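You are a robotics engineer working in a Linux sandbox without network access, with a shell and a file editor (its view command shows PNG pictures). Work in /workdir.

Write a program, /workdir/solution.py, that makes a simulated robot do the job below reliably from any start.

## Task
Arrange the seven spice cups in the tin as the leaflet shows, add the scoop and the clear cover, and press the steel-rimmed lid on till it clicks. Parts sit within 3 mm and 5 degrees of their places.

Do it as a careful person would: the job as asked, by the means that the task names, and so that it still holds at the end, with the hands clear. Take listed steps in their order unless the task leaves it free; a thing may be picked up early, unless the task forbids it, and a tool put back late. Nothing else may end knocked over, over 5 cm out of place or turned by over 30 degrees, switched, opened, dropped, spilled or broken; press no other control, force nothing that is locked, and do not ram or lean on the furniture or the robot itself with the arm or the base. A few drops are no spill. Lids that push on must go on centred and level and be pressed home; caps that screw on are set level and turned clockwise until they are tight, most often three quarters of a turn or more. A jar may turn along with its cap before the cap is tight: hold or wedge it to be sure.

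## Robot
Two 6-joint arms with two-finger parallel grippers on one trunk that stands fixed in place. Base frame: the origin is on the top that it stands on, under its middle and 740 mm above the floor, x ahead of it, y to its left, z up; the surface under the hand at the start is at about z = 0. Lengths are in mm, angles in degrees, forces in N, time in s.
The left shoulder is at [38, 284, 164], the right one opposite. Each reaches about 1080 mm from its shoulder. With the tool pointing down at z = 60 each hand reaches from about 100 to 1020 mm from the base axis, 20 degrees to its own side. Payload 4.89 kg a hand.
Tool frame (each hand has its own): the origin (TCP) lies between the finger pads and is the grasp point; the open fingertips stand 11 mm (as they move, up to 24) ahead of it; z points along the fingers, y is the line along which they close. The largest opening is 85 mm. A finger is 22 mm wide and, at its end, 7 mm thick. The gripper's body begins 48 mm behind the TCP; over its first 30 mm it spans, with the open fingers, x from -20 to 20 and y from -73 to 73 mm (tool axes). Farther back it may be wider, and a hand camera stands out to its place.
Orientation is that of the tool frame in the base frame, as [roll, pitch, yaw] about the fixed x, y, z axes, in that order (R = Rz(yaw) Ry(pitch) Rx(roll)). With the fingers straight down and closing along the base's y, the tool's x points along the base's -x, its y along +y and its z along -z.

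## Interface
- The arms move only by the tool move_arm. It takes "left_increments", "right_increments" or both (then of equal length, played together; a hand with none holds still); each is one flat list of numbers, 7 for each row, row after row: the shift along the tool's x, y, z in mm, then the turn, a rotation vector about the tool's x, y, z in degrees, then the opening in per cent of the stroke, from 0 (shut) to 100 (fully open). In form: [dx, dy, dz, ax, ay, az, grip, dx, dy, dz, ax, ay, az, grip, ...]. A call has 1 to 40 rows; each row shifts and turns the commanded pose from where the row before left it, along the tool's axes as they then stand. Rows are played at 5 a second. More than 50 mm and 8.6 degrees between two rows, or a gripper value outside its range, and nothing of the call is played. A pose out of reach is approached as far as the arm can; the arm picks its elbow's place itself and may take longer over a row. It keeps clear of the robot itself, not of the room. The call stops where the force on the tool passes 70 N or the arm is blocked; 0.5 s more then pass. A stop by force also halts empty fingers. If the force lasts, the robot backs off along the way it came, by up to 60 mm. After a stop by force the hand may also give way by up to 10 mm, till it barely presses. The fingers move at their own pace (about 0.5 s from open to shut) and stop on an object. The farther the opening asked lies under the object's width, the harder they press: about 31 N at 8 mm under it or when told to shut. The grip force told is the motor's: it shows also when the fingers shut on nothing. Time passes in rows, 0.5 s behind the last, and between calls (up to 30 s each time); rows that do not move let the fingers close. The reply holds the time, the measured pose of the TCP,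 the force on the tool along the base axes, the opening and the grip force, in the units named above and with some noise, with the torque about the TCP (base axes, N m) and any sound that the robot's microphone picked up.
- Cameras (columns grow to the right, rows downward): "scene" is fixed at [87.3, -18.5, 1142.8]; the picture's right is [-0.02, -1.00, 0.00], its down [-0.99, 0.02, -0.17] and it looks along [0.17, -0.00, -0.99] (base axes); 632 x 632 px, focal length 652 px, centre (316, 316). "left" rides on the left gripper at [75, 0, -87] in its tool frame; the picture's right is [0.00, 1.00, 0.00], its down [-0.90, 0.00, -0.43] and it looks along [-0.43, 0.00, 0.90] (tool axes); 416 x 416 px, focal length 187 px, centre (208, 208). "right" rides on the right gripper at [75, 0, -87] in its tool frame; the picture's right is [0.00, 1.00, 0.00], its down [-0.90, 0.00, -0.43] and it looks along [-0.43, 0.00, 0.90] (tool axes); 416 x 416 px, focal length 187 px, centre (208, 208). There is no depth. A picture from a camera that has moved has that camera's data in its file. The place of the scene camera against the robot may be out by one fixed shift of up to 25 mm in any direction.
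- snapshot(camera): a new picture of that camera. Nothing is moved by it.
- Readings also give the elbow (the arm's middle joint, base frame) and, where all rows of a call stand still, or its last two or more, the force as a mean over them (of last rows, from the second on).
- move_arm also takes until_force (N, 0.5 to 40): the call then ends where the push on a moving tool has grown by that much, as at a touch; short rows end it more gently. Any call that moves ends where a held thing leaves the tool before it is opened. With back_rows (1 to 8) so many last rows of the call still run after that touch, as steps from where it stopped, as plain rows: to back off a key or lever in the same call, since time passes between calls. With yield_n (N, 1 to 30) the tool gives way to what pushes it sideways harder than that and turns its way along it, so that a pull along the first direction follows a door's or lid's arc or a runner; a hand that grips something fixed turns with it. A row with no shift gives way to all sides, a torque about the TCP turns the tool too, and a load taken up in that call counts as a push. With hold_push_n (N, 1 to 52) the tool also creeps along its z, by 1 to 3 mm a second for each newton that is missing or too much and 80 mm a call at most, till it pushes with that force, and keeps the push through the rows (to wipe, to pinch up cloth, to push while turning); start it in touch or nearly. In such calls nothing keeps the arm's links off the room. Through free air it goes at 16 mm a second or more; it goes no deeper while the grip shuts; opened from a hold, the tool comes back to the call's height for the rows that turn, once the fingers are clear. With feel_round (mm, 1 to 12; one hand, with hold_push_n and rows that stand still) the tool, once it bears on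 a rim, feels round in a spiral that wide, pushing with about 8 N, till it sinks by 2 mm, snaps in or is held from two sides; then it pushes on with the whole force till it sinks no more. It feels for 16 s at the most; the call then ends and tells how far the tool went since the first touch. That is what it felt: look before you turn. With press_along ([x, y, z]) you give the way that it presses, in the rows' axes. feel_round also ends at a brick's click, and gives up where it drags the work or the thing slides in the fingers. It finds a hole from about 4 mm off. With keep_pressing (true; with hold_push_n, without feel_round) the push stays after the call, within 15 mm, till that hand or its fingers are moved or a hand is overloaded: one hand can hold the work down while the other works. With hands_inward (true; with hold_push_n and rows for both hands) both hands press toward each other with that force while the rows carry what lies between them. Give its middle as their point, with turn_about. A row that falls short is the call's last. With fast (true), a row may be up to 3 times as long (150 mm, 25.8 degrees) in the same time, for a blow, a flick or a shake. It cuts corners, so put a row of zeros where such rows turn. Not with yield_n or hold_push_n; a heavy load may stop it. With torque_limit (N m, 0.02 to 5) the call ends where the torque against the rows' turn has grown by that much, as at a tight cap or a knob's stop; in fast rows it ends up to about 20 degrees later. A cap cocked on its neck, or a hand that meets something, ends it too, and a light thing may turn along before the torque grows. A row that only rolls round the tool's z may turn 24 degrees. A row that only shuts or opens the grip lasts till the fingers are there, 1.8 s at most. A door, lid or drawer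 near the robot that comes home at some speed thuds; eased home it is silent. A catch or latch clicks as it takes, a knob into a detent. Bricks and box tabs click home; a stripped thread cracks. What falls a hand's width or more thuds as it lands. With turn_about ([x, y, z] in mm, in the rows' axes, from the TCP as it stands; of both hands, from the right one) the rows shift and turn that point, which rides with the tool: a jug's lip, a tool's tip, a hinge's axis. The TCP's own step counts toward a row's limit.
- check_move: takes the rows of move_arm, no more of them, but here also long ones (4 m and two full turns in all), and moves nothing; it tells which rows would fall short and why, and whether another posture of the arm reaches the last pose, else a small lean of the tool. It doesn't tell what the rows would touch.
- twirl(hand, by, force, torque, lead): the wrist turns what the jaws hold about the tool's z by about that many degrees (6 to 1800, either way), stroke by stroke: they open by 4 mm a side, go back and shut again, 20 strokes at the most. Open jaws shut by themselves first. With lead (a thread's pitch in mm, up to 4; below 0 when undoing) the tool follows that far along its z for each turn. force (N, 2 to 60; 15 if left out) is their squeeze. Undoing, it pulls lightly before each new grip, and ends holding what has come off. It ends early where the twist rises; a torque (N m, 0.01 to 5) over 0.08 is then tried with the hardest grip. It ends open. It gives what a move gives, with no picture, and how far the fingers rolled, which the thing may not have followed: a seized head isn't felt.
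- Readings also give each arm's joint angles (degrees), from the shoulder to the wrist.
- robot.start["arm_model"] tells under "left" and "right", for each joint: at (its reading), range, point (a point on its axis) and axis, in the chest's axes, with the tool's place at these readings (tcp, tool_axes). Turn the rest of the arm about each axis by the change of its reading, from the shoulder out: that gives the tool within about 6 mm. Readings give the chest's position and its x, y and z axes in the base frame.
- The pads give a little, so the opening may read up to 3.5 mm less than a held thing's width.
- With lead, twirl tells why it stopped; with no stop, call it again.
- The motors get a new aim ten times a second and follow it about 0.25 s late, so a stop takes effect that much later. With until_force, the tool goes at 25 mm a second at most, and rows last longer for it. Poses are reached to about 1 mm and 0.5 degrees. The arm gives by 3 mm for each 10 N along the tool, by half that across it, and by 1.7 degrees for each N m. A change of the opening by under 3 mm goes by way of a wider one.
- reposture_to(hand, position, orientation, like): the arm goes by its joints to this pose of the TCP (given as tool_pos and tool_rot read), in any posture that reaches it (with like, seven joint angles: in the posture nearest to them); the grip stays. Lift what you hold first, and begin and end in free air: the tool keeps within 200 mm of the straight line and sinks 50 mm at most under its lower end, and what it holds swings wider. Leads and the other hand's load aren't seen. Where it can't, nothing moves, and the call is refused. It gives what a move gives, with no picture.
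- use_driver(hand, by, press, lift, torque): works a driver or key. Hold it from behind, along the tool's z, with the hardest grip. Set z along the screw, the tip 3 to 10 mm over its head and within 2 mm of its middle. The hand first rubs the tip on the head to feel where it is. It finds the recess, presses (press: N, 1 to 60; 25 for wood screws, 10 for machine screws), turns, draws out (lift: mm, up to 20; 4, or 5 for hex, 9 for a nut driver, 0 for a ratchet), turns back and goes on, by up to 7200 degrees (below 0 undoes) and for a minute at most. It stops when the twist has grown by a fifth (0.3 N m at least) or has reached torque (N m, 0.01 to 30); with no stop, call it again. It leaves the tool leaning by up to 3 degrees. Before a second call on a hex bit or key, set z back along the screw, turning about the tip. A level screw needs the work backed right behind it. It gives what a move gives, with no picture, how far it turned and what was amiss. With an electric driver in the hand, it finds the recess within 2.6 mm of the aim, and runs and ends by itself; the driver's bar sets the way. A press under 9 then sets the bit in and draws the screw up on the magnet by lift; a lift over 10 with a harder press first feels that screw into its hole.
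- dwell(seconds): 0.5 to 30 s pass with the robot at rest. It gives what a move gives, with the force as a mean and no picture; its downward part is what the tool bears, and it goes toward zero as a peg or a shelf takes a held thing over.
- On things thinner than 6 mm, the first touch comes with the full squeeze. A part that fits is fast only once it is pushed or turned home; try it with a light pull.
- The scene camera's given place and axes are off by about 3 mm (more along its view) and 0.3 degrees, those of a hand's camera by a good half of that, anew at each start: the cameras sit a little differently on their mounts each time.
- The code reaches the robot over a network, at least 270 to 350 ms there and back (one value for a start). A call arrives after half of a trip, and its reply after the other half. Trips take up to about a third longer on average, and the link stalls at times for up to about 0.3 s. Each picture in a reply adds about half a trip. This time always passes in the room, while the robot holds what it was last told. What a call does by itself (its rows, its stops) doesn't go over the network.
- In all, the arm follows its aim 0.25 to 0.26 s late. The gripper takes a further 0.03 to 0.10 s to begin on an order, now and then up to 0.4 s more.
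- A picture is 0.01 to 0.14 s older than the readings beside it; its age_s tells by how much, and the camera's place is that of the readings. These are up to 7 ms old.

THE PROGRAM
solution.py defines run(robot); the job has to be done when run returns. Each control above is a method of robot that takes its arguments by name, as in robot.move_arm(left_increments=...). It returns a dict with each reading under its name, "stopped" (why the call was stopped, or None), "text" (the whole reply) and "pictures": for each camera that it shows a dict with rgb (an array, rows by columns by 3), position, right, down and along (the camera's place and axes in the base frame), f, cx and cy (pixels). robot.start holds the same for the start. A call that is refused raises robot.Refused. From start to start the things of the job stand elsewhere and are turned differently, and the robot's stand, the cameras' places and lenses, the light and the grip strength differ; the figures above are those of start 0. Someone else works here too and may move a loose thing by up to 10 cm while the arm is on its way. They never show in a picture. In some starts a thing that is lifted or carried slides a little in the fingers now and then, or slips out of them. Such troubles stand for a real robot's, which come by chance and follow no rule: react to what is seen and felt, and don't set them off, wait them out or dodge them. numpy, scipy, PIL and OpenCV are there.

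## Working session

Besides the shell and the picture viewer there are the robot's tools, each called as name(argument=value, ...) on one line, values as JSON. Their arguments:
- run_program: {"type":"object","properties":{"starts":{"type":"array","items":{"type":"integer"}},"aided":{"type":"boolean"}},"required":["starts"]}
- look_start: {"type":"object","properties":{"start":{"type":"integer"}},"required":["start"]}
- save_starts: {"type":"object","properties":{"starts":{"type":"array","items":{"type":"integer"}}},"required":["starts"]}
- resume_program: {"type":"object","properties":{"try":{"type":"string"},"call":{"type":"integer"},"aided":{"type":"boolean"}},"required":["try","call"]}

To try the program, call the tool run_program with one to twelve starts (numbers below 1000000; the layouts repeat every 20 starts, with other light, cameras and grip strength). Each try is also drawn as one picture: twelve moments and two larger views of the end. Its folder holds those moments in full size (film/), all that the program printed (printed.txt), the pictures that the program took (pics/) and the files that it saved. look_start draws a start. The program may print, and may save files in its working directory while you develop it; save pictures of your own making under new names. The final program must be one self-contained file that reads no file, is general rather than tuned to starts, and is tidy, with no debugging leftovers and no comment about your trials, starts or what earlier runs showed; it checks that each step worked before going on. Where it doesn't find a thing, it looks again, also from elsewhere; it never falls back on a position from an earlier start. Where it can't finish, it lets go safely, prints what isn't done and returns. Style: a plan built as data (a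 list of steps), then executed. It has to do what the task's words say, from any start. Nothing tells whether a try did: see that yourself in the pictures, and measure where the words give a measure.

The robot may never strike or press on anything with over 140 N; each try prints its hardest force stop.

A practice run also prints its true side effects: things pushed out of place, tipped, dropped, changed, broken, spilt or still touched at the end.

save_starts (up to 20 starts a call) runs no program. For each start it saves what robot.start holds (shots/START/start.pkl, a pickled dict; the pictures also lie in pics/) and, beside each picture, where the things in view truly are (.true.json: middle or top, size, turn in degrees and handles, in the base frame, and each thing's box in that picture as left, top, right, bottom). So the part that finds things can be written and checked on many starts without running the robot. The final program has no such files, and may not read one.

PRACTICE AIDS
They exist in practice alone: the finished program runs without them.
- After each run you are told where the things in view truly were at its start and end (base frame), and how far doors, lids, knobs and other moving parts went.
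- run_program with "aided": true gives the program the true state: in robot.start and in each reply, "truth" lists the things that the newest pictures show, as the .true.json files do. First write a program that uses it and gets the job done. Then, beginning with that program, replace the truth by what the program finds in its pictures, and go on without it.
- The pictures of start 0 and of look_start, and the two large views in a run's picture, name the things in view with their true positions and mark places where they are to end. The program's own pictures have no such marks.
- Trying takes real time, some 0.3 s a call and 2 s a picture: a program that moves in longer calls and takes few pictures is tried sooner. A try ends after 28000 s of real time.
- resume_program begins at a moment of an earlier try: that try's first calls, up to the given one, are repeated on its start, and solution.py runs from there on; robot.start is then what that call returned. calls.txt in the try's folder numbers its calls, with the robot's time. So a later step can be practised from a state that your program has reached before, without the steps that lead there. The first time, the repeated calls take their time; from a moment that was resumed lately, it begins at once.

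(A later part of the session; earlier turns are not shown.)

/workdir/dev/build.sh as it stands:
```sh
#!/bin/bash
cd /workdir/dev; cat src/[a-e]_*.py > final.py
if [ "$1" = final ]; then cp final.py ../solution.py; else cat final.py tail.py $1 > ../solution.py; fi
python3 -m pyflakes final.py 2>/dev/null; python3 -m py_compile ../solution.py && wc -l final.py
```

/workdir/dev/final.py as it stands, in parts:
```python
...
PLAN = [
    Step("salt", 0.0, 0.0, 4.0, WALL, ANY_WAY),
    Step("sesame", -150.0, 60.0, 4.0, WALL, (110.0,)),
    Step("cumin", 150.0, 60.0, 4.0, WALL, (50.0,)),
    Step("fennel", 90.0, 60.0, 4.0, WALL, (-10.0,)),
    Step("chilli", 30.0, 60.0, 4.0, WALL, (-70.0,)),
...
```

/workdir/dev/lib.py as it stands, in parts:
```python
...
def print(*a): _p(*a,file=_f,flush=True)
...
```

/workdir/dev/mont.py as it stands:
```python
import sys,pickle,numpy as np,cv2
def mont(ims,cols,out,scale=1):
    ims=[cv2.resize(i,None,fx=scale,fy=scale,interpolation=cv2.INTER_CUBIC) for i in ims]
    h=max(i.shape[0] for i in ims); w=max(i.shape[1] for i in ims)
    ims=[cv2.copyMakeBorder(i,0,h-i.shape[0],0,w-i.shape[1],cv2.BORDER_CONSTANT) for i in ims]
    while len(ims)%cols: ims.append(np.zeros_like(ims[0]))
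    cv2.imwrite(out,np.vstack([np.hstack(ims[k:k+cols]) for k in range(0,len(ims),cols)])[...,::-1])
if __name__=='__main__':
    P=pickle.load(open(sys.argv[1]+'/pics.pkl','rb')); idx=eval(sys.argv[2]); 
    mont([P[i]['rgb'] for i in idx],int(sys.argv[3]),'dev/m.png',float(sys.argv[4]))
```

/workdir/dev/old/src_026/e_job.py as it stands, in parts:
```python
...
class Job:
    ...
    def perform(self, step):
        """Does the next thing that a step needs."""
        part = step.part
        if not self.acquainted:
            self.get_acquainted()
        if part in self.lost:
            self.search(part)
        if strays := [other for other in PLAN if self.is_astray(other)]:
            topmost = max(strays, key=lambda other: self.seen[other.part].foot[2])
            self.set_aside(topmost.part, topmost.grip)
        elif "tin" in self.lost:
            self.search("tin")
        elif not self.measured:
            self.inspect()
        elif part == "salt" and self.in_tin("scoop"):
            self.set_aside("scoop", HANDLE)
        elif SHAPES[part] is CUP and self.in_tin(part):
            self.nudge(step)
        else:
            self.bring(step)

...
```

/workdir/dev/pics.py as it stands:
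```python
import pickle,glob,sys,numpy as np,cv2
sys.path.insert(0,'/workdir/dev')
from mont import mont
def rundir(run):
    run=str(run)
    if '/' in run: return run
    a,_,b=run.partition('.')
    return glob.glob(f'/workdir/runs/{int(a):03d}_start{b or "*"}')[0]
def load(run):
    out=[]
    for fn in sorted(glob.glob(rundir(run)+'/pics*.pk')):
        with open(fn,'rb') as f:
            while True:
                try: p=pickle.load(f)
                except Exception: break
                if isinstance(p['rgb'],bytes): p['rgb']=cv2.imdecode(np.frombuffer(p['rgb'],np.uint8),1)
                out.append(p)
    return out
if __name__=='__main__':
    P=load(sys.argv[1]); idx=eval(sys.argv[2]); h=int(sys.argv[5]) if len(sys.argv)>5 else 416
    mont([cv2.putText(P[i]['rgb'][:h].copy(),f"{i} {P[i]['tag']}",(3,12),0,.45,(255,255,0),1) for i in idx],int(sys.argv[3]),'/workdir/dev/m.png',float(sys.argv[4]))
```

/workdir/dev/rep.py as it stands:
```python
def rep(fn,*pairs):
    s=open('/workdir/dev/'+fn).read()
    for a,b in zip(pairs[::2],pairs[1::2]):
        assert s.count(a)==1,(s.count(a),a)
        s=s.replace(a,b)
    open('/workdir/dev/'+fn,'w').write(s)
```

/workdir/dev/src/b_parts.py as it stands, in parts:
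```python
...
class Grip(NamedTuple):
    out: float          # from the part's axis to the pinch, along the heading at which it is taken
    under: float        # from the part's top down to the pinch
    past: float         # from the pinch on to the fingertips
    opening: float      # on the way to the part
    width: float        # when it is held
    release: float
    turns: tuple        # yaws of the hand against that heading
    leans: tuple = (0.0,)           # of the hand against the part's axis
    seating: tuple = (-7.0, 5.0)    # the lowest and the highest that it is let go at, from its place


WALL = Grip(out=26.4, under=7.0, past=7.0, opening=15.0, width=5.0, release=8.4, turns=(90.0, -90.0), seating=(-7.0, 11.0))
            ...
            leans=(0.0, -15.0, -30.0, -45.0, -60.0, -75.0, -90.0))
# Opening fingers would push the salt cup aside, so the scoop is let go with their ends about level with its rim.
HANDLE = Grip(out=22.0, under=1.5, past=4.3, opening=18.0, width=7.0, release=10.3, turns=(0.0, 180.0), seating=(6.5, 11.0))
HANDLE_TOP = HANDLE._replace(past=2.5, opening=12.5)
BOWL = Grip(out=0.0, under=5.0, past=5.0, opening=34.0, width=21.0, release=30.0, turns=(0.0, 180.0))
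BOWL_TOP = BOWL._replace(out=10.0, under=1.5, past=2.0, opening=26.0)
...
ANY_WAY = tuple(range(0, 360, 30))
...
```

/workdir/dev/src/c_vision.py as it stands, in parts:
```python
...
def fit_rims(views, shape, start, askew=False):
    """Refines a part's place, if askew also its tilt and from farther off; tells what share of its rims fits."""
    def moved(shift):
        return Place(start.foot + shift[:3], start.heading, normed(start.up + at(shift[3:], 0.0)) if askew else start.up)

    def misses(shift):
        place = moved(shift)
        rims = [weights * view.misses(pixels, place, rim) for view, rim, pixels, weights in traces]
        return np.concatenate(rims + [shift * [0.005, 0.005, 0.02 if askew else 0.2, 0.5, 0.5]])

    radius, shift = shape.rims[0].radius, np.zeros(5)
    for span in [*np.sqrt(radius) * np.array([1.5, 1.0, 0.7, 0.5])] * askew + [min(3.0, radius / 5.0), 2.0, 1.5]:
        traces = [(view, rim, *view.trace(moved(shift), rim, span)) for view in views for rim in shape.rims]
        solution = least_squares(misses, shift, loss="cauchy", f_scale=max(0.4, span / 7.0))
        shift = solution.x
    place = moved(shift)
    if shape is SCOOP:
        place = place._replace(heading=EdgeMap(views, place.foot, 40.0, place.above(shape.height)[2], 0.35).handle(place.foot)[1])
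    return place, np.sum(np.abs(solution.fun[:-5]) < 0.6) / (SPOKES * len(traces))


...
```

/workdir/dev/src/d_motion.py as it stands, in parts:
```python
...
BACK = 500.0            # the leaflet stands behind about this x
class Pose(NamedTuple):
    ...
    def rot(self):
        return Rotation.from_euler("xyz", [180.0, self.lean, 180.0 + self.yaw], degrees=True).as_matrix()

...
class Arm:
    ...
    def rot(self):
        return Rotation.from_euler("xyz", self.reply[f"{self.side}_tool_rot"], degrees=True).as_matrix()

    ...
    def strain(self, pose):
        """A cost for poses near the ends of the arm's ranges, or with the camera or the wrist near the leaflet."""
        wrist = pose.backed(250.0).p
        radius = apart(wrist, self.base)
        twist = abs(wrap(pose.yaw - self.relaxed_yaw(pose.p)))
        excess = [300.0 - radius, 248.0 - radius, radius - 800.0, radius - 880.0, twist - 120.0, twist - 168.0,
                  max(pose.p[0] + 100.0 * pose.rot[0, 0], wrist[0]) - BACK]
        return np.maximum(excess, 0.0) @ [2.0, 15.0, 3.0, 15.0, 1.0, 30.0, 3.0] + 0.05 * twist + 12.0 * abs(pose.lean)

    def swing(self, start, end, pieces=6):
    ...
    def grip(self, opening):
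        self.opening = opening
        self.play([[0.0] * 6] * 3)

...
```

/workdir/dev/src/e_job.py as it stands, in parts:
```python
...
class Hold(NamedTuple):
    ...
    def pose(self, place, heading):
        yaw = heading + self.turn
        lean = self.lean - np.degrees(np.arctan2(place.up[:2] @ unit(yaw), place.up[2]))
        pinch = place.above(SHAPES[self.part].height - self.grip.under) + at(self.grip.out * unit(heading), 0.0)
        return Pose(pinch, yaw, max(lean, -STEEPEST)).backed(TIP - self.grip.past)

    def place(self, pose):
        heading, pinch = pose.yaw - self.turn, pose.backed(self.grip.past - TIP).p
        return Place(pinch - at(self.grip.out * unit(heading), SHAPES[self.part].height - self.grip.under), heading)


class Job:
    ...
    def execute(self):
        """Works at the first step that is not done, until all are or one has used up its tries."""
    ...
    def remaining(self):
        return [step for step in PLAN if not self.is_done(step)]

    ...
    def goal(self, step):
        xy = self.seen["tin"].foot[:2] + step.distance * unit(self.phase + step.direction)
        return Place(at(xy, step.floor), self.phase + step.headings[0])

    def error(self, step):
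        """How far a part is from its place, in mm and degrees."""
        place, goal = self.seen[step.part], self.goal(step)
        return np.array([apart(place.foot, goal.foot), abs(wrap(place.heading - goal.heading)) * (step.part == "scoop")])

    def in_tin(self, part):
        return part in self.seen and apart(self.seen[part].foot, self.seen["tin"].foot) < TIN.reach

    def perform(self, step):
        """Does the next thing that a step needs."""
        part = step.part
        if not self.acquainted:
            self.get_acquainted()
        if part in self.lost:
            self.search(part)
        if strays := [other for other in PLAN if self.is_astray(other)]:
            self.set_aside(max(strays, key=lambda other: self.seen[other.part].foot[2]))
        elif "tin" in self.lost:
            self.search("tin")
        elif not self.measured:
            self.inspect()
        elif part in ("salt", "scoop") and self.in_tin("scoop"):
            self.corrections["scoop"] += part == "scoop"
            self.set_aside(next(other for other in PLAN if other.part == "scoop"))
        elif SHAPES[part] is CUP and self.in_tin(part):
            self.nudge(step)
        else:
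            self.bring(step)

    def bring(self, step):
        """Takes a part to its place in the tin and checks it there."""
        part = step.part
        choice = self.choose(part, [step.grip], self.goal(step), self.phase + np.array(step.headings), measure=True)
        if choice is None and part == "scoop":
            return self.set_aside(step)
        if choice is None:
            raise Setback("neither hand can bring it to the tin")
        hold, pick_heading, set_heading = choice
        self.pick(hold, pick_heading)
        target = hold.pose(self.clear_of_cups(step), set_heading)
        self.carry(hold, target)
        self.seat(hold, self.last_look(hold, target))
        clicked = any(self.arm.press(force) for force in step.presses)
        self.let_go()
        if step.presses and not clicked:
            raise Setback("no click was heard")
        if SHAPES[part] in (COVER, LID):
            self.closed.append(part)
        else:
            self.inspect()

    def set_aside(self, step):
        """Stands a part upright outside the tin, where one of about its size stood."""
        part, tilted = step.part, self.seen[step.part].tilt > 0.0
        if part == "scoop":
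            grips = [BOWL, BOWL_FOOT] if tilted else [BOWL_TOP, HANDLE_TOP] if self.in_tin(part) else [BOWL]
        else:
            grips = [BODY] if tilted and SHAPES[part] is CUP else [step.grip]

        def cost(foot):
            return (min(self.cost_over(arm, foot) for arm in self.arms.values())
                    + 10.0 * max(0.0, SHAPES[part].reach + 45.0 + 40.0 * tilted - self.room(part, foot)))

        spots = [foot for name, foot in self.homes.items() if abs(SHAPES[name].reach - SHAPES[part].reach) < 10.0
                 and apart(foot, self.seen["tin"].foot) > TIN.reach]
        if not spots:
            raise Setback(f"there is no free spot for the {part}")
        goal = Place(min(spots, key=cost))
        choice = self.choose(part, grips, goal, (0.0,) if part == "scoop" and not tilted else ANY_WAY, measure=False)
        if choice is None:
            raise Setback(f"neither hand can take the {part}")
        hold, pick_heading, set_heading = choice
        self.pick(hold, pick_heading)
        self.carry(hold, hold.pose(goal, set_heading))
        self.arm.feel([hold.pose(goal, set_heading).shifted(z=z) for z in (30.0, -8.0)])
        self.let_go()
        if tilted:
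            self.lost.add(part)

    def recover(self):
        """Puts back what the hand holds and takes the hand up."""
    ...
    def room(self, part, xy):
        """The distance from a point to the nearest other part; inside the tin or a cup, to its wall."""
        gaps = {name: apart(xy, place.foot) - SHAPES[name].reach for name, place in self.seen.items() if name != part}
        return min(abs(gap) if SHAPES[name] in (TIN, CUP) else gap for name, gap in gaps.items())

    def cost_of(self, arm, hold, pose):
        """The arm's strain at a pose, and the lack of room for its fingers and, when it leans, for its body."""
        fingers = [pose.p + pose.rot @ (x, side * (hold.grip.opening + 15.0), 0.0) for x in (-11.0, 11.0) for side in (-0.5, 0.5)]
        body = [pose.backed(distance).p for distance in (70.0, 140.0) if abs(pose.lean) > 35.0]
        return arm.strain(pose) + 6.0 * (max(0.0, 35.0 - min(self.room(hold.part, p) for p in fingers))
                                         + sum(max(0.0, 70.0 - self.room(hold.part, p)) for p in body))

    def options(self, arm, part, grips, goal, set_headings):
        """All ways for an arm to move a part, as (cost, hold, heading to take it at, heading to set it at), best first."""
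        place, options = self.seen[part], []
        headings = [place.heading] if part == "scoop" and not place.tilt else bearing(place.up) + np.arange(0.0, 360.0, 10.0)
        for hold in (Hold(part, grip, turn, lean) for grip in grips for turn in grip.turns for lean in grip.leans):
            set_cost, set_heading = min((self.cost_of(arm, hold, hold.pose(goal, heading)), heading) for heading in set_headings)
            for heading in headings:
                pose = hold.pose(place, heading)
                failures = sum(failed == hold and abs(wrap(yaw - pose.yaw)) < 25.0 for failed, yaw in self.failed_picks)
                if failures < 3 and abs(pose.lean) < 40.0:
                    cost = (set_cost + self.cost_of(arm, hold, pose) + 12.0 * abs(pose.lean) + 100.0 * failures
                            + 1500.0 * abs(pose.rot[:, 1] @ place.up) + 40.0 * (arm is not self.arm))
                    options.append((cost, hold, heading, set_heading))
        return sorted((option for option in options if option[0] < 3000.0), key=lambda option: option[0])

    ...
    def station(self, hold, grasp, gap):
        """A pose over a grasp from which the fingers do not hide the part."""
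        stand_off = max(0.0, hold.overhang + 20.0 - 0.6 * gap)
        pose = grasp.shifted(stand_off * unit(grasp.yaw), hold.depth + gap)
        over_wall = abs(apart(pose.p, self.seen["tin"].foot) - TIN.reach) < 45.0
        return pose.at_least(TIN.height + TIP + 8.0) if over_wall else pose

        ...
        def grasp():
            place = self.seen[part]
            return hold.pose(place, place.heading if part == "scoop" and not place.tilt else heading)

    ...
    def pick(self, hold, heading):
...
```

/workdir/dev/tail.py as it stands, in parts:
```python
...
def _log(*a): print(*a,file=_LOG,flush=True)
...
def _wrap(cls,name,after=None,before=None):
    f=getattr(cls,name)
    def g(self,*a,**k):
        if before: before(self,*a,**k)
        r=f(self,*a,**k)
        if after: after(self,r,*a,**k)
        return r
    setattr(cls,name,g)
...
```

```bash
cd /workdir/dev; cp -r src old/src_034; python3 - <<'E'
from rep import rep
rep('src/b_parts.py',
'''    leans: tuple = (0.0,)           # of the hand against the part's axis
    seating: tuple = (-7.0, 5.0)    # the lowest and the highest that it is let go at, from its place
''','''    leans: tuple = (0.0,)           # of the hand against the part's axis
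    slant: float = 0.0              # the lean of the hand that suits it best
    seating: tuple = (-7.0, 5.0)    # the lowest and the highest that it is let go at, from its place
''',
'''# Opening fingers would push the salt cup aside, so the scoop is let go with their ends about level with its rim.
HANDLE = Grip(out=22.0, under=1.5, past=4.3, opening=18.0, width=7.0, release=10.3, turns=(0.0, 180.0), seating=(6.5, 11.0))
HANDLE_TOP = HANDLE._replace(past=2.5, opening=12.5)
''','''# Only one corner of each finger dips into the salt cup with the scoop, so that they have room to open there.
HANDLE = Grip(out=24.5, under=1.0, past=0.0, opening=18.0, width=7.0, release=10.3, turns=(180.0,),
              leans=(-30.0,), slant=-30.0, seating=(0.5, 7.0))
''')
rep('src/d_motion.py',
'''                  max(pose.p[0] + 100.0 * pose.rot[0, 0], wrist[0]) - BACK]
        return np.maximum(excess, 0.0) @ [2.0, 15.0, 3.0, 15.0, 1.0, 30.0, 3.0] + 0.05 * twist + 12.0 * abs(pose.lean)
''','''                  max(pose.p[0] + 100.0 * pose.rot[0, 0], wrist[0]) - BACK, wrist[0] - max(pose.p[0], BACK + 30.0)]
        return np.maximum(excess, 0.0) @ [2.0, 15.0, 3.0, 15.0, 1.0, 30.0, 3.0, 100.0] + 0.05 * twist
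''')
rep('src/c_vision.py',
'''    radius, shift = shape.rims[0].radius, np.zeros(5)
''','''    radius, shift, limits = shape.rims[0].radius, np.zeros(5), np.full(5, np.inf if askew else 9.0)
''',
'''        solution = least_squares(misses, shift, loss="cauchy", f_scale=max(0.4, span / 7.0))
''','''        solution = least_squares(misses, shift, bounds=(-limits, limits), loss="cauchy", f_scale=max(0.4, span / 7.0))
''')
rep('src/e_job.py',
'''        elif part in ("salt", "scoop") and self.in_tin("scoop"):
            self.corrections["scoop"] += part == "scoop"
            self.set_aside(''','''        elif part == "salt" and self.in_tin("scoop"):
            self.set_aside(''',
'''        hold, pick_heading, set_heading = choice
        self.pick(hold, pick_heading)
        target =''','''        hold, pick_heading, set_heading = choice
        self.corrections[part] += self.in_tin(part)
        self.pick(hold, pick_heading)
        target =''',
'[BOWL_TOP, HANDLE_TOP] if','[HANDLE, BOWL_TOP] if',
'''(0.0,) if part == "scoop" and not tilted else ANY_WAY''','''step.headings if part == "scoop" and not tilted else ANY_WAY''',
'''        """The arm's strain at a pose, and the lack of room for its fingers and, when it leans, for its body."""
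''','''        """The arm's strain at a pose, its lean, and the lack of room for its fingers and, when it leans far, for its body."""
''',
'''        return arm.strain(pose) + 6.0 * (max(0.0, 35.0 - min(self.room(hold.part, p) for p in fingers))
                                         + sum(max(0.0, 70.0 - self.room(hold.part, p)) for p in body))
''','''        tightness = (max(0.0, 35.0 - min(self.room(hold.part, p) for p in fingers))
                     + sum(max(0.0, 70.0 - self.room(hold.part, p)) for p in body))
        return arm.strain(pose) + 12.0 * abs(pose.lean - hold.grip.slant) + 6.0 * tightness
''',
'''+ 12.0 * abs(pose.lean) + 100.0 * failures
                            + 1500.0 * abs(pose.rot[:, 1] @ place.up) + 40.0 * (arm is not self.arm))''',
'''+ 12.0 * abs(pose.lean - hold.grip.slant)
                            + 1500.0 * abs(pose.rot[:, 1] @ place.up) + 100.0 * (failures + grips.index(hold.grip))
                            + 40.0 * (arm is not self.arm))''',
'''hold.overhang + 20.0 - 0.6 * gap)''','''hold.overhang + 20.0 - gap * np.tan(np.radians(31.0 + grasp.lean)))''')
E
./build.sh; cat x_stage.py; sed -n 1,80p x_drops.py
```

```text
1210 final.py

# ======== test: small changes of the opening
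PLAN[:]=[PLAN[7]]
def _run(robot):
    job=Job(robot); job.get_acquainted(); arm=job.arm
    def one(o,move=.3):
        t=arm.reply['clock']; arm.opening=o; arm.play([[0,0,move,0,0,0]]); arm.aim=arm.aim+move*arm.aim_rot[:,2]
        return f"{o}:w{arm.width}/f{arm.reply[arm.side+'_grip_force']}/{arm.reply['clock']-t:.2f}s"
    for seq in ((0,2,4,6.5,9.4,12.6,10,20,22,19.5,30,29),):
        print('moving',*[one(o,.3*(-1)**k) for k,o in enumerate(seq)]); print('still',*[one(o,0.) for o in seq])
    for seq in ((2,),(3.2,),(4,),(5.5,),(6.4,),(3.2,6.3),(5.5,),(4.5,),(5.5,),(5.,)):
        job.seen['scoop']=job.seen['scoop']; job.lost.discard('scoop')
        try:
            hold,h,_=job.choose('scoop',[HANDLE],job.seen['scoop'],(job.seen['scoop'].heading,),False); arm=job.arm
            job.pick(hold,h); arm.follow([arm.pose.shifted(z=7.)],3.); w0=arm.width
            r=[one(o,0.) for o in seq]; arm.grip(seq[-1]); w1=arm.width; arm.look(); z=_S['truth']['spice scoop']['centre'][2]
            print(w0,*r,w1,'z',z)
            arm.follow([arm.pose.shifted(z=-6.)],3.); arm.grip(14.); job.load=None; arm.rise(110.)
        except Setback as e: print(e); job.recover(); job.search('scoop')

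# ======== test: let things fall on the way, and go on with the real program
_rng=None; _drops=Counter(); _P=dict(cup=.4,scoop=.9,cover=.35,lid=.5)
_carry=Job.carry
def _dropping(job,hold,target):
    global _rng
    if _rng is None: _rng=np.random.default_rng(int(abs(job.robot.start['right_tool_pos'][0]*977+job.robot.start['left_tool_pos'][1]*131)))
    part=hold.part; arm=job.arm
    if _sys._getframe(1).f_code.co_name!='bring' or _drops[part]: return _carry(job,hold,target)
    _drops[part]=1
    if _rng.random()>_P.get(part,_P['cup']): return _carry(job,hold,target)
    f=arm.follow
    def follow(poses,step=45.):
        if len(poses)!=14: return f(poses,step)
        way=[arm.pose]+poses; togo=_rng.uniform(15,120) if SHAPES[part] is CUP else _rng.uniform(20,200)
        L=np.cumsum([0]+[apart(hold.place(a).foot,hold.place(b).foot) for a,b in zip(way,way[1:])]); s=max(1,L[-1]-togo); k=int(np.searchsorted(L,s)); u=(s-L[k-1])/(L[k]-L[k-1])
        mid=Pose(way[k-1].p+u*(way[k].p-way[k-1].p),way[k-1].yaw+u*wrap(way[k].yaw-way[k-1].yaw),way[k].lean)
        f(way[1:k]+[mid]); arm.grip(hold.grip.opening+5); arm.grip(0.); _log('DROP',part,round(togo)); print('DROP',part)
    arm.follow=follow
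    try: return _carry(job,hold,target)
    finally: del arm.follow
Job.carry=_dropping
```

```bash
cd /workdir/dev; cat > x_scoop.py <<'E'

# ======== test: the scoop in and out of the salt cup
PLAN[:]=[PLAN[0],PLAN[7]]
def _run(robot):
    job=Job(robot); job.execute(); print('left',[s.part for s in job.remaining()])
    for k in range(3):
        try:
            if job.remaining(): job.tries.clear(); job.execute()
            _S['kind']='again' if k<2 else 'aside'
            if k<2: job.bring(PLAN[1])
            else: job.set_aside(PLAN[1]); job.tries.clear(); job.execute()
        except Setback as e: print(' -',e); job.recover()
        job.corrections.clear()
def _before(job,step):
    if step.part=='scoop' and job.measured: _S['salt']=job.seen['salt'].foot-job.seen['tin'].foot
def _after(job,r,step):
    if step.part=='scoop' and job.in_tin('scoop') and job.measured:
        _log('RES',_S.get('kind','first'),job.arm.side[0],*(job.seen['salt'].foot-job.seen['tin'].foot-_S['salt'])[:2].round(1),*(job.seen['scoop'].foot-job.goal(step).foot)[:2].round(1),job.error(step)[1])
_wrap(Job,'bring',_after,_before)
E
./build.sh x_scoop.py
```

```text
1210 final.py
```

run_program(starts=[0,1,2,3,4,5,6,7,8,9], aided=true)

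```text
start 0: the program ran to its end; ended at 664 s after 343 calls; force stops 0; side effects: none; picture: runs/035_start0/film.png
truly, at the start (base frame, mm): round spice tin middle [335.0, -88.0, 36.0], turned -3.0 degrees; salt cup middle [449.0, 76.0, 25.0], turned 90.0 degrees; turmeric cup middle [153.0, 104.0, 21.0], turned 135.0 degrees; mustard seed cup middle [449.0, 254.0, 25.0], turned 90.0 degrees; chilli cup middle [271.0, 76.0, 25.0], turned 90.0 degrees; fennel cup middle [343.0, 169.0, 25.0], turned 38.0 degrees; cumin cup middle [449.0, 165.0, 25.0], turned 90.0 degrees; sesame cup middle [360.0, 254.0, 25.0], turned 90.0 degrees; spice scoop middle [168.0, 290.0, 8.0], turned -73.0 degrees; clear inner cover middle [289.0, -355.0, 15.0], turned 87.0 degrees; steel-rimmed lid middle [497.0, -367.0, 23.0], turned 87.0 degrees; spice tin leaflet middle [635.0, 33.0, 133.0], turned -89.0 degrees; square blue tray middle [360.0, 165.0, 7.0], turned -90.0 degrees; long maroon tray middle [397.0, -361.0, 7.0], turned -93.0 degrees; yellow dishcloth middle [490.0, 456.0, 18.0]
truly, at the end (base frame, mm): round spice tin middle [335.0, -88.0, 36.0], turned -3.0 degrees; salt cup middle [334.0, -88.0, 25.0], turned 82.0 degrees; turmeric cup middle [153.0, 104.0, 21.0], turned 135.0 degrees; mustard seed cup middle [449.0, 254.0, 25.0], turned 90.0 degrees; chilli cup middle [271.0, 76.0, 25.0], turned 90.0 degrees; fennel cup middle [343.0, 169.0, 25.0], turned 38.0 degrees; cumin cup middle [449.0, 165.0, 25.0], turned 90.0 degrees; sesame cup middle [360.0, 254.0, 25.0], turned 90.0 degrees; spice scoop middle [333.0, -89.0, 36.0], turned -90.0 degrees; clear inner cover middle [289.0, -355.0, 15.0], turned 87.0 degrees; steel-rimmed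 lid middle [497.0, -367.0, 23.0], turned 87.0 degrees; square blue tray middle [360.0, 165.0, 7.0], turned -90.0 degrees; long maroon tray middle [397.0, -361.0, 7.0], turned -93.0 degrees; spice tin leaflet middle [635.0, 33.0, 133.0], turned -89.0 degrees
nudge salt 1.7
aside scoop
left []
aside scoop

start 1: the program ran to its end; ended at 573 s after 285 calls; force stops 0; side effects: none; picture: runs/035_start1/film.png
truly, at the start (base frame, mm): round spice tin middle [388.0, 0.0, 36.0], turned -98.0 degrees; salt cup middle [449.0, 176.0, 25.0], turned 90.0 degrees; turmeric cup middle [271.0, 265.0, 25.0], turned 90.0 degrees; mustard seed cup middle [346.0, 181.0, 25.0], turned 45.0 degrees; chilli cup middle [232.0, 31.0, 21.0], turned -75.0 degrees; fennel cup middle [271.0, 354.0, 25.0], turned 90.0 degrees; cumin cup middle [449.0, 265.0, 25.0], turned 90.0 degrees; sesame cup middle [360.0, 354.0, 25.0], turned 90.0 degrees; spice scoop middle [162.0, 120.0, 8.0], turned -115.0 degrees; clear inner cover middle [294.0, -232.0, 15.0], turned 89.0 degrees; steel-rimmed lid middle [502.0, -237.0, 23.0], turned 89.0 degrees; spice tin leaflet middle [651.0, 141.0, 133.0], turned -90.0 degrees; yellow dishcloth middle [490.0, 556.0, 18.0]; long maroon tray middle [402.0, -235.0, 7.0], turned -91.0 degrees; square blue tray middle [360.0, 265.0, 7.0], turned -90.0 degrees; red checked cloth middle [302.0, 570.0, 24.0]
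truly, at the end (base frame, mm): round spice tin middle [388.0, 0.0, 36.0], turned -98.0 degrees; salt cup middle [387.0, 0.0, 25.0], turned 88.0 degrees; turmeric cup middle [271.0, 265.0, 25.0], turned 90.0 degrees; mustard seed cup middle [346.0, 181.0, 25.0], turned 45.0 degrees; chilli cup middle [232.0, 31.0, 21.0], turned -75.0 degrees; fennel cup middle [271.0, 354.0, 25.0], turned 90.0 degrees; cumin cup middle [449.0, 265.0, 25.0], turned 90.0 degrees; sesame cup middle [360.0, 354.0, 25.0], turned 90.0 degrees; spice scoop middle [386.0, 1.0, 36.0], turned -90.0 degrees; clear inner cover middle [294.0, -232.0, 15.0], turned 89.0 degrees; steel-rimmed lid middle [502.0, -237.0, 23.0], turned 89.0 degrees; long maroon tray middle [402.0, -235.0, 7.0], turned -91.0 degrees; spice tin leaflet middle [651.0, 141.0, 133.0], turned -90.0 degrees; square blue tray middle [360.0, 265.0, 7.0], turned -90.0 degrees
left []
aside scoop

start 2: the program ran to its end; ended at 716 s after 354 calls; force stops 0; side effects: none; picture: runs/035_start2/film.png
truly, at the start (base frame, mm): round spice tin middle [374.0, -4.0, 36.0], turned -93.0 degrees; salt cup middle [316.0, 262.0, 25.0], turned -141.0 degrees; turmeric cup middle [66.0, 223.0, 21.0], turned -62.0 degrees; mustard seed cup middle [449.0, 354.0, 25.0], turned 90.0 degrees; chilli cup middle [169.0, 78.0, 21.0], turned 32.0 degrees; fennel cup middle [271.0, 354.0, 25.0], turned 90.0 degrees; cumin cup middle [432.0, 212.0, 25.0], turned 168.0 degrees; sesame cup middle [360.0, 354.0, 25.0], turned 90.0 degrees; spice scoop middle [566.0, 359.0, 8.0], turned -4.0 degrees; clear inner cover middle [290.0, -255.0, 15.0], turned 92.0 degrees; steel-rimmed lid middle [498.0, -249.0, 23.0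], turned 92.0 degrees; spice tin leaflet middle [664.0, 100.0, 133.0], turned -91.0 degrees; yellow dishcloth middle [490.0, 556.0, 18.0]; long maroon tray middle [398.0, -252.0, 7.0], turned -88.0 degrees; square blue tray middle [360.0, 265.0, 7.0], turned -90.0 degrees; red checked cloth middle [302.0, 570.0, 24.0]
truly, at the end (base frame, mm): round spice tin middle [374.0, -4.0, 36.0], turned -93.0 degrees; salt cup middle [375.0, -4.0, 25.0], turned -171.0 degrees; turmeric cup middle [66.0, 223.0, 21.0], turned -62.0 degrees; mustard seed cup middle [449.0, 354.0, 25.0], turned 90.0 degrees; chilli cup middle [169.0, 78.0, 21.0], turned 32.0 degrees; fennel cup middle [271.0, 354.0, 25.0], turned 90.0 degrees; cumin cup middle [432.0, 212.0, 25.0], turned 168.0 degrees; sesame cup middle [360.0, 354.0, 25.0], turned 90.0 degrees; spice scoop middle [375.0, -4.0, 36.0], turned -90.0 degrees; clear inner cover middle [290.0, -255.0, 15.0], turned 92.0 degrees; steel-rimmed lid middle [498.0, -249.0, 23.0], turned 92.0 degrees; long maroon tray middle [398.0, -252.0, 7.0], turned -88.0 degrees; spice tin leaflet middle [664.0, 100.0, 133.0], turned -91.0 degrees; square blue tray middle [360.0, 265.0, 7.0], turned -90.0 degrees
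scoop: the fingers did not close on it
left []
aside scoop

start 3: the program ran to its end; ended at 558 s after 286 calls; force stops 0; side effects: none; picture: runs/035_start3/film.png
truly, at the start (base frame, mm): round spice tin middle [437.0, -1.0, 36.0], turned -173.0 degrees; salt cup middle [449.0, 176.0, 25.0], turned 90.0 degrees; turmeric cup middle [365.0, 241.0, 25.0], turned 39.0 degrees; mustard seed cup middle [449.0, 354.0, 25.0], turned 90.0 degrees; chilli cup middle [271.0, 176.0, 25.0], turned 90.0 degrees; fennel cup middle [282.0, 67.0, 21.0], turned -62.0 degrees; cumin cup middle [449.0, 265.0, 25.0], turned 90.0 degrees; sesame cup middle [360.0, 354.0, 25.0], turned 90.0 degrees; spice scoop middle [197.0, 124.0, 8.0], turned 42.0 degrees; clear inner cover middle [281.0, -263.0, 15.0], turned 85.0 degrees; steel-rimmed lid middle [488.0, -282.0, 23.0], turned 85.0 degrees; spice tin leaflet middle [650.0, 110.0, 133.0], turned -90.0 degrees; long maroon tray middle [388.0, -273.0, 7.0], turned -95.0 degrees; square blue tray middle [360.0, 265.0, 7.0], turned -90.0 degrees; yellow dishcloth middle [490.0, 556.0, 18.0]; stone mortar middle [700.0, -440.0, 45.0], turned -90.0 degrees
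truly, at the end (base frame, mm): round spice tin middle [437.0, -1.0, 36.0], turned -173.0 degrees; salt cup middle [437.0, -2.0, 25.0], turned 83.0 degrees; turmeric cup middle [365.0, 241.0, 25.0], turned 39.0 degrees; mustard seed cup middle [449.0, 354.0, 25.0], turned 90.0 degrees; chilli cup middle [271.0, 176.0, 25.0], turned 90.0 degrees; fennel cup middle [282.0, 67.0, 21.0], turned -62.0 degrees; cumin cup middle [449.0, 265.0, 25.0], turned 90.0 degrees; sesame cup middle [360.0, 354.0, 25.0], turned 90.0 degrees; spice scoop middle [437.0, -2.0, 36.0], turned -90.0 degrees; clear inner cover middle [281.0, -263.0, 15.0], turned 85.0 degrees; steel-rimmed lid middle [488.0, -282.0, 23.0], turned 85.0 degrees; spice tin leaflet middle [650.0, 110.0, 133.0], turned -90.0 degrees; long maroon tray middle [388.0, -273.0, 7.0], turned -95.0 degrees; square blue tray middle [360.0, 265.0, 7.0], turned -90.0 degrees
left []
aside scoop

start 4: the program ran to its end; ended at 706 s after 349 calls; force stops 0; side effects: none; picture: runs/035_start4/film.png
truly, at the start (base frame, mm): round spice tin middle [369.0, -120.0, 36.0], turned -95.0 degrees; salt cup middle [453.0, 69.0, 25.0], turned 90.0 degrees; turmeric cup middle [276.0, 159.0, 25.0], turned 90.0 degrees; mustard seed cup middle [454.0, 247.0, 25.0], turned 90.0 degrees; chilli cup middle [275.0, 70.0, 25.0], turned 90.0 degrees; fennel cup middle [154.0, 55.0, 21.0], turned -24.0 degrees; cumin cup middle [454.0, 158.0, 25.0], turned 90.0 degrees; sesame cup middle [365.0, 247.0, 25.0], turned 90.0 degrees; spice scoop middle [574.0, 312.0, 8.0], turned -28.0 degrees; clear inner cover middle [309.0, -348.0, 15.0], turned 90.0 degrees; steel-rimmed lid middle [517.0, -347.0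, 23.0], turned 90.0 degrees; spice tin leaflet middle [664.0, 57.0, 133.0], turned -91.0 degrees; square blue tray middle [365.0, 158.0, 7.0], turned -90.0 degrees; yellow dishcloth middle [490.0, 456.0, 18.0]; long maroon tray middle [417.0, -347.0, 7.0], turned -90.0 degrees; red checked cloth middle [302.0, 470.0, 24.0]
truly, at the end (base frame, mm): round spice tin middle [369.0, -120.0, 36.0], turned -95.0 degrees; salt cup middle [368.0, -120.0, 25.0], turned 83.0 degrees; turmeric cup middle [276.0, 159.0, 25.0], turned 90.0 degrees; mustard seed cup middle [454.0, 247.0, 25.0], turned 90.0 degrees; chilli cup middle [275.0, 70.0, 25.0], turned 90.0 degrees; fennel cup middle [154.0, 55.0, 21.0], turned -24.0 degrees; cumin cup middle [454.0, 158.0, 25.0], turned 90.0 degrees; sesame cup middle [365.0, 247.0, 25.0], turned 90.0 degrees; spice scoop middle [368.0, -119.0, 36.0], turned -90.0 degrees; clear inner cover middle [309.0, -348.0, 15.0], turned 90.0 degrees; steel-rimmed lid middle [517.0, -347.0, 23.0], turned 90.0 degrees; long maroon tray middle [417.0, -347.0, 7.0], turned -90.0 degrees; square blue tray middle [365.0, 158.0, 7.0], turned -90.0 degrees; spice tin leaflet middle [664.0, 57.0, 133.0], turned -91.0 degrees
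nudge salt 1.9
left []
aside scoop

start 5: the program ran to its end; ended at 618 s after 310 calls; force stops 0; side effects: none; picture: runs/035_start5/film.png
truly, at the start (base frame, mm): round spice tin middle [375.0, 41.0, 36.0], turned -92.0 degrees; salt cup middle [449.0, 226.0, 25.0], turned 90.0 degrees; turmeric cup middle [161.0, 11.0, 21.0], turned -92.0 degrees; mustard seed cup middle [449.0, 404.0, 25.0], turned 90.0 degrees; chilli cup middle [344.0, 281.0, 25.0], turned -12.0 degrees; fennel cup middle [271.0, 404.0, 25.0], turned 90.0 degrees; cumin cup middle [449.0, 315.0, 25.0], turned 90.0 degrees; sesame cup middle [360.0, 404.0, 25.0], turned 90.0 degrees; spice scoop middle [141.0, 161.0, 8.0], turned 131.0 degrees; clear inner cover middle [298.0, -197.0, 15.0], turned 90.0 degrees; steel-rimmed lid middle [506.0, -197.0, 23.0], turned 90.0 degrees; spice tin leaflet middle [638.0, 195.0, 133.0], turned -90.0 degrees; yellow dishcloth middle [490.0, 606.0, 18.0]; square blue tray middle [360.0, 315.0, 7.0], turned -90.0 degrees; long maroon tray middle [406.0, -197.0, 7.0], turned -90.0 degrees; stone mortar middle [700.0, -390.0, 45.0], turned -90.0 degrees
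truly, at the end (base frame, mm): round spice tin middle [333.0, 74.0, 36.0], turned -93.0 degrees; salt cup middle [334.0, 74.0, 25.0], turned 102.0 degrees; turmeric cup middle [161.0, 11.0, 21.0], turned -92.0 degrees; mustard seed cup middle [449.0, 404.0, 25.0], turned 90.0 degrees; chilli cup middle [344.0, 281.0, 25.0], turned -12.0 degrees; fennel cup middle [271.0, 404.0, 25.0], turned 90.0 degrees; cumin cup middle [449.0, 315.0, 25.0], turned 90.0 degrees; sesame cup middle [360.0, 404.0, 25.0], turned 90.0 degrees; spice scoop middle [334.0, 73.0, 36.0], turned -90.0 degrees; clear inner cover middle [298.0, -197.0, 15.0], turned 90.0 degrees; steel-rimmed lid middle [506.0, -197.0, 23.0], turned 90.0 degrees; square blue tray middle [360.0, 315.0, 7.0], turned -90.0 degrees; long maroon tray middle [406.0, -197.0, 7.0], turned -90.0 degrees; spice tin leaflet middle [638.0, 195.0, 133.0], turned -90.0 degrees
left []
aside scoop

start 6: the program ran to its end; ended at 616 s after 327 calls; force stops 0; side effects: none; picture: runs/035_start6/film.png
truly, at the start (base frame, mm): round spice tin middle [282.0, -92.0, 36.0], turned 4.0 degrees; salt cup middle [449.0, 76.0, 25.0], turned 90.0 degrees; turmeric cup middle [271.0, 165.0, 25.0], turned 90.0 degrees; mustard seed cup middle [449.0, 254.0, 25.0], turned 90.0 degrees; chilli cup middle [271.0, 76.0, 25.0], turned 90.0 degrees; fennel cup middle [271.0, 254.0, 25.0], turned 90.0 degrees; cumin cup middle [449.0, 165.0, 25.0], turned 90.0 degrees; sesame cup middle [360.0, 254.0, 25.0], turned 90.0 degrees; spice scoop middle [526.0, -66.0, 8.0], turned -95.0 degrees; clear inner cover middle [296.0, -347.0, 15.0], turned 91.0 degrees; steel-rimmed lid middle [504.0, -342.0,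 23.0], turned 91.0 degrees; spice tin leaflet middle [662.0, 4.0, 133.0], turned -91.0 degrees; long maroon tray middle [404.0, -345.0, 7.0], turned -89.0 degrees; square blue tray middle [360.0, 165.0, 7.0], turned -90.0 degrees
truly, at the end (base frame, mm): round spice tin middle [192.0, -111.0, 36.0], turned 7.0 degrees; salt cup middle [192.0, -110.0, 25.0], turned 79.0 degrees; turmeric cup middle [271.0, 165.0, 25.0], turned 90.0 degrees; mustard seed cup middle [449.0, 254.0, 25.0], turned 90.0 degrees; chilli cup middle [271.0, 76.0, 25.0], turned 90.0 degrees; fennel cup middle [271.0, 254.0, 25.0], turned 90.0 degrees; cumin cup middle [449.0, 165.0, 25.0], turned 90.0 degrees; sesame cup middle [360.0, 254.0, 25.0], turned 90.0 degrees; spice scoop middle [192.0, -110.0, 36.0], turned -91.0 degrees; clear inner cover middle [296.0, -347.0, 15.0], turned 91.0 degrees; steel-rimmed lid middle [504.0, -342.0, 23.0], turned 91.0 degrees; long maroon tray middle [404.0, -345.0, 7.0], turned -89.0 degrees; square blue tray middle [360.0, 165.0, 7.0], turned -90.0 degrees
salt: the tin is not where it was
left []
aside scoop

start 7: the program ran to its end; ended at 623 s after 324 calls; force stops 0; side effects: none; picture: runs/035_start7/film.png
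truly, at the start (base frame, mm): round spice tin middle [358.0, -127.0, 36.0], turned -88.0 degrees; salt cup middle [449.0, 76.0, 25.0], turned 90.0 degrees; turmeric cup middle [145.0, 72.0, 21.0], turned 51.0 degrees; mustard seed cup middle [449.0, 254.0, 25.0], turned 90.0 degrees; chilli cup middle [148.0, -167.0, 21.0], turned 42.0 degrees; fennel cup middle [271.0, 254.0, 25.0], turned 90.0 degrees; cumin cup middle [449.0, 165.0, 25.0], turned 90.0 degrees; sesame cup middle [115.0, 194.0, 21.0], turned -116.0 degrees; spice scoop middle [305.0, 91.0, 12.0], turned -143.0 degrees; clear inner cover middle [292.0, -355.0, 15.0], turned 88.0 degrees; steel-rimmed lid middle [500.0, -361.0, 23.0], turned 88.0 degrees; spice tin leaflet middle [633.0, 42.0, 133.0], turned -97.0 degrees; long maroon tray middle [400.0, -358.0, 7.0], turned -92.0 degrees; stone mortar middle [700.0, -540.0, 45.0], turned -90.0 degrees; square blue tray middle [360.0, 165.0, 7.0], turned -90.0 degrees; lid middle [690.0, -690.0, 126.0], turned -90.0 degrees
truly, at the end (base frame, mm): round spice tin middle [358.0, -127.0, 36.0], turned -88.0 degrees; salt cup middle [358.0, -127.0, 25.0], turned 81.0 degrees; turmeric cup middle [145.0, 72.0, 21.0], turned 51.0 degrees; mustard seed cup middle [449.0, 254.0, 25.0], turned 90.0 degrees; chilli cup middle [148.0, -167.0, 21.0], turned 42.0 degrees; fennel cup middle [271.0, 254.0, 25.0], turned 90.0 degrees; cumin cup middle [449.0, 165.0, 25.0], turned 90.0 degrees; sesame cup middle [115.0, 194.0, 21.0], turned -116.0 degrees; spice scoop middle [358.0, -127.0, 36.0], turned -90.0 degrees; clear inner cover middle [292.0, -355.0, 15.0], turned 88.0 degrees; steel-rimmed lid middle [500.0, -361.0, 23.0], turned 88.0 degrees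; long maroon tray middle [400.0, -358.0, 7.0], turned -92.0 degrees; spice tin leaflet middle [633.0, 42.0, 133.0], turned -97.0 degrees; square blue tray middle [360.0, 165.0, 7.0], turned -90.0 degrees
left []
aside scoop

start 8: the program ran to its end; ended at 645 s after 335 calls; force stops 0; side effects: none; picture: runs/035_start8/film.png
truly, at the start (base frame, mm): round spice tin middle [408.0, -48.0, 36.0], turned -93.0 degrees; salt cup middle [449.0, 126.0, 25.0], turned 90.0 degrees; turmeric cup middle [271.0, 215.0, 25.0], turned 90.0 degrees; mustard seed cup middle [449.0, 304.0, 25.0], turned 90.0 degrees; chilli cup middle [162.0, 28.0, 21.0], turned 81.0 degrees; fennel cup middle [154.0, 153.0, 21.0], turned 5.0 degrees; cumin cup middle [449.0, 215.0, 25.0], turned 90.0 degrees; sesame cup middle [360.0, 304.0, 25.0], turned 90.0 degrees; spice scoop middle [554.0, 351.0, 8.0], turned -147.0 degrees; clear inner cover middle [293.0, -293.0, 15.0], turned 89.0 degrees; steel-rimmed lid middle [501.0, -296.0, 23.0], turned 89.0 degrees; spice tin leaflet middle [619.0, 61.0, 133.0], turned -89.0 degrees; yellow dishcloth middle [490.0, 506.0, 18.0]; long maroon tray middle [401.0, -295.0, 7.0], turned -91.0 degrees
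truly, at the end (base frame, mm): round spice tin middle [408.0, -48.0, 36.0], turned -93.0 degrees; salt cup middle [408.0, -48.0, 25.0], turned 81.0 degrees; turmeric cup middle [271.0, 215.0, 25.0], turned 90.0 degrees; mustard seed cup middle [449.0, 304.0, 25.0], turned 90.0 degrees; chilli cup middle [162.0, 28.0, 21.0], turned 81.0 degrees; fennel cup middle [154.0, 153.0, 21.0], turned 5.0 degrees; cumin cup middle [449.0, 215.0, 25.0], turned 90.0 degrees; sesame cup middle [360.0, 304.0, 25.0], turned 90.0 degrees; spice scoop middle [409.0, -49.0, 36.0], turned -90.0 degrees; clear inner cover middle [293.0, -293.0, 15.0], turned 89.0 degrees; steel-rimmed lid middle [501.0, -296.0, 23.0], turned 89.0 degrees; spice tin leaflet middle [619.0, 61.0, 133.0], turned -89.0 degrees; long maroon tray middle [401.0, -295.0, 7.0], turned -91.0 degrees; square blue tray middle [360.0, 215.0, 7.0], turned -90.0 degrees
aside scoop
left []
aside scoop

start 9: the program ran to its end; ended at 636 s after 320 calls; force stops 0; side effects: none; picture: runs/035_start9/film.png
truly, at the start (base frame, mm): round spice tin middle [304.0, -54.0, 36.0], turned -90.0 degrees; salt cup middle [399.0, 126.0, 25.0], turned 90.0 degrees; turmeric cup middle [43.0, 169.0, 21.0], turned 141.0 degrees; mustard seed cup middle [399.0, 304.0, 25.0], turned 90.0 degrees; chilli cup middle [240.0, 145.0, 25.0], turned 95.0 degrees; fennel cup middle [221.0, 304.0, 25.0], turned 90.0 degrees; cumin cup middle [399.0, 215.0, 25.0], turned 90.0 degrees; sesame cup middle [310.0, 304.0, 25.0], turned 90.0 degrees; spice scoop middle [65.0, 251.0, 8.0], turned -76.0 degrees; clear inner cover middle [254.0, -287.0, 15.0], turned 91.0 degrees; steel-rimmed lid middle [462.0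, -283.0, 23.0], turned 91.0 degrees; spice tin leaflet middle [590.0, 100.0, 133.0], turned -97.0 degrees; yellow dishcloth middle [440.0, 506.0, 18.0]; long maroon tray middle [362.0, -285.0, 7.0], turned -89.0 degrees; square blue tray middle [310.0, 215.0, 7.0], turned -90.0 degrees; red checked cloth middle [252.0, 520.0, 24.0]
truly, at the end (base frame, mm): round spice tin middle [304.0, -54.0, 36.0], turned -90.0 degrees; salt cup middle [303.0, -55.0, 25.0], turned 86.0 degrees; turmeric cup middle [43.0, 169.0, 21.0], turned 141.0 degrees; mustard seed cup middle [399.0, 304.0, 25.0], turned 90.0 degrees; chilli cup middle [240.0, 145.0, 25.0], turned 95.0 degrees; fennel cup middle [221.0, 304.0, 25.0], turned 90.0 degrees; cumin cup middle [399.0, 215.0, 25.0], turned 90.0 degrees; sesame cup middle [310.0, 304.0, 25.0], turned 90.0 degrees; spice scoop middle [303.0, -54.0, 36.0], turned -90.0 degrees; clear inner cover middle [254.0, -287.0, 15.0], turned 91.0 degrees; steel-rimmed lid middle [462.0, -283.0, 23.0], turned 91.0 degrees; long maroon tray middle [362.0, -285.0, 7.0], turned -89.0 degrees; square blue tray middle [310.0, 215.0, 7.0], turned -90.0 degrees; spice tin leaflet middle [590.0, 100.0, 133.0], turned -97.0 degrees
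aside scoop
left []
aside scoop
```

```bash
cd /workdir/dev; for s in 0 1 2 3 4 5 6 7 8 9; do echo "$s: $(grep -E "RES" ../runs/035_start$s/log.txt | cut -c5- | tr '\n' '|')"; done; grep -B14 -m1 "SETBACK the fingers did not" ../runs/035_start2/log.txt | cut -c1-180; grep -c cannot ../runs/035_start*/log.txt
```

```text
0: first r 0.2 0.1 -0.9 -0.6 0.5|again r -0.2 -0.0 -0.6 0.3 0.0|again r 0.3 -0.1 -0.8 0.9 0.5|aside r -0.1 -0.1 -2.1 -0.2 0.5|
1: first r 0.0 -0.1 -1.1 0.1 0.5|again r -0.1 -0.0 0.2 -0.2 0.5|again r 0.0 0.1 -1.0 0.0 0.0|aside r 0.0 -0.1 -1.4 1.0 0.5|
2: first l -0.1 0.3 1.6 -1.5 1.0|again l 0.1 -0.3 0.3 -0.6 1.0|again l 0.0 0.1 0.5 0.2 1.0|aside l 0.0 0.0 0.6 -0.1 1.0|
3: first r -0.0 0.0 1.0 -1.4 0.0|again r -0.0 -0.1 1.1 0.5 0.0|again r 0.0 0.1 1.1 -1.1 0.0|aside r -0.0 -0.1 0.3 -1.2 0.5|
4: first l 0.1 0.0 0.1 -0.2 0.0|again r -0.1 0.0 -1.2 0.1 0.0|again r 0.0 -0.0 -1.1 0.5 0.0|aside r 0.1 -0.0 -1.6 0.3 0.0|
5: first r -0.0 0.0 1.0 -1.5 0.0|again r 0.0 -0.0 1.9 -0.9 0.0|again r -0.0 -0.1 1.1 -0.9 1.0|aside l 0.0 0.0 0.9 -1.2 1.0|
6: first r -0.0 0.1 0.9 0.4 0.0|again r -0.1 0.1 1.2 -0.3 0.0|again r 0.1 -0.2 0.7 0.5 0.0|aside r 0.1 -0.0 0.6 0.9 0.5|
7: first r 0.0 0.0 1.5 -1.8 0.5|again r -0.0 -0.1 0.9 -0.8 0.0|again r 0.0 0.0 0.3 0.1 0.5|aside r 0.0 0.0 1.8 -1.5 1.0|aside r 0.0 -0.1 0.3 -0.1 0.5|
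8: first l -0.1 -0.0 1.2 -0.4 0.0|again l 0.1 0.1 1.1 -1.3 0.5|again l -0.0 -0.0 0.6 -0.4 1.0|aside l -0.0 -0.0 0.6 -1.1 0.5|
9: first r -0.0 -0.0 -0.5 -0.5 0.5|again r -0.0 -0.1 -0.7 -0.7 0.0|again r 0.0 0.1 -1.4 -1.5 0.0|aside r 0.0 -0.0 -0.5 0.4 0.5|
  m 282.4 l 53  [509.6 363.5 105.4] -184.2 w 17.9 F [0.7, -1.2, -0.4] 
  pic 34 approach pick scoop
    rec 1 scoo 0.80 h0.77 rest 0.39
    see scoop [553.8 359.3   4.8] 355.5 err [-0.2 -0.5  4.8]
  m 286.7 l 8 {'until_force': 4.0} [508.8 362.8  66.1] -184.3 w 17.9 F [0.3, 0.3, 0.6] 
  pic 35 approach pick scoop
    rec 1 scoo 0.80 h0.77 rest 0.37
    see scoop [553.3 359.4   4.6] 356.0 err [-0.8 -0.5  4.6]
    see scoop [553.5 359.4   4.3] 355.5 err [-0.5 -0.5  4.3]
  m 293.2 l 19 {'until_force': 4.0} [562.9 359.7  66.8] -184.3 w 17.9 F [-0.3, 1.3, -0.2] 
  m 295.7 l 8 {'until_force': 4.0} [563.8 358.   44.6] -184.3 w 17.9 F [0.3, 0.6, -0.1] 
  m 297.0 l 2 {'until_force': 4.0} [566.2 357.6  40.9] -184.3 w 17.9 F [-0.1, -0.3, 0.5] 
  m 298.7 l 3  [566.2 357.6  41.3] -184.3 w 0.0 F [0.8, -0.1, 2.4] 
  m 300.4 l 3  [566.1 357.6  41.3] -184.3 w 17.8 F [0.5, -0.5, 0.0] 
SETBACK the fingers did not close on it
../runs/035_start0/log.txt:1
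../runs/035_start1/log.txt:0
../runs/035_start2/log.txt:0
../runs/035_start3/log.txt:0
../runs/035_start4/log.txt:0
../runs/035_start5/log.txt:0
../runs/035_start6/log.txt:0
../runs/035_start7/log.txt:0
../runs/035_start8/log.txt:0
../runs/035_start9/log.txt:1
```

```bash
cd /workdir/dev; ./build.sh; cp -r src old/src_036; cat > endcheck.py <<'E'
import sys,glob,re,numpy as np,os
# reads the last truths from the dev log pictures
from pics import load
for d in sorted(glob.glob(f'/workdir/runs/{int(sys.argv[1]):03d}_start*')):
    print(os.path.basename(d), os.listdir(d)[:12]); break
E
python3 endcheck.py 28; cat /workdir/runs/028_start9/printed.txt | head
```

```text
1210 final.py
028_start11 ['log.txt', 'film', 'calls.txt', 'solution.py', 'pics1.pk', 'pics0.pk', 'printed.txt', 'pics', 'film.png']
nudge salt 1.8
nudge sesame 1.8
The tin is filled and its lid has clicked home.
```

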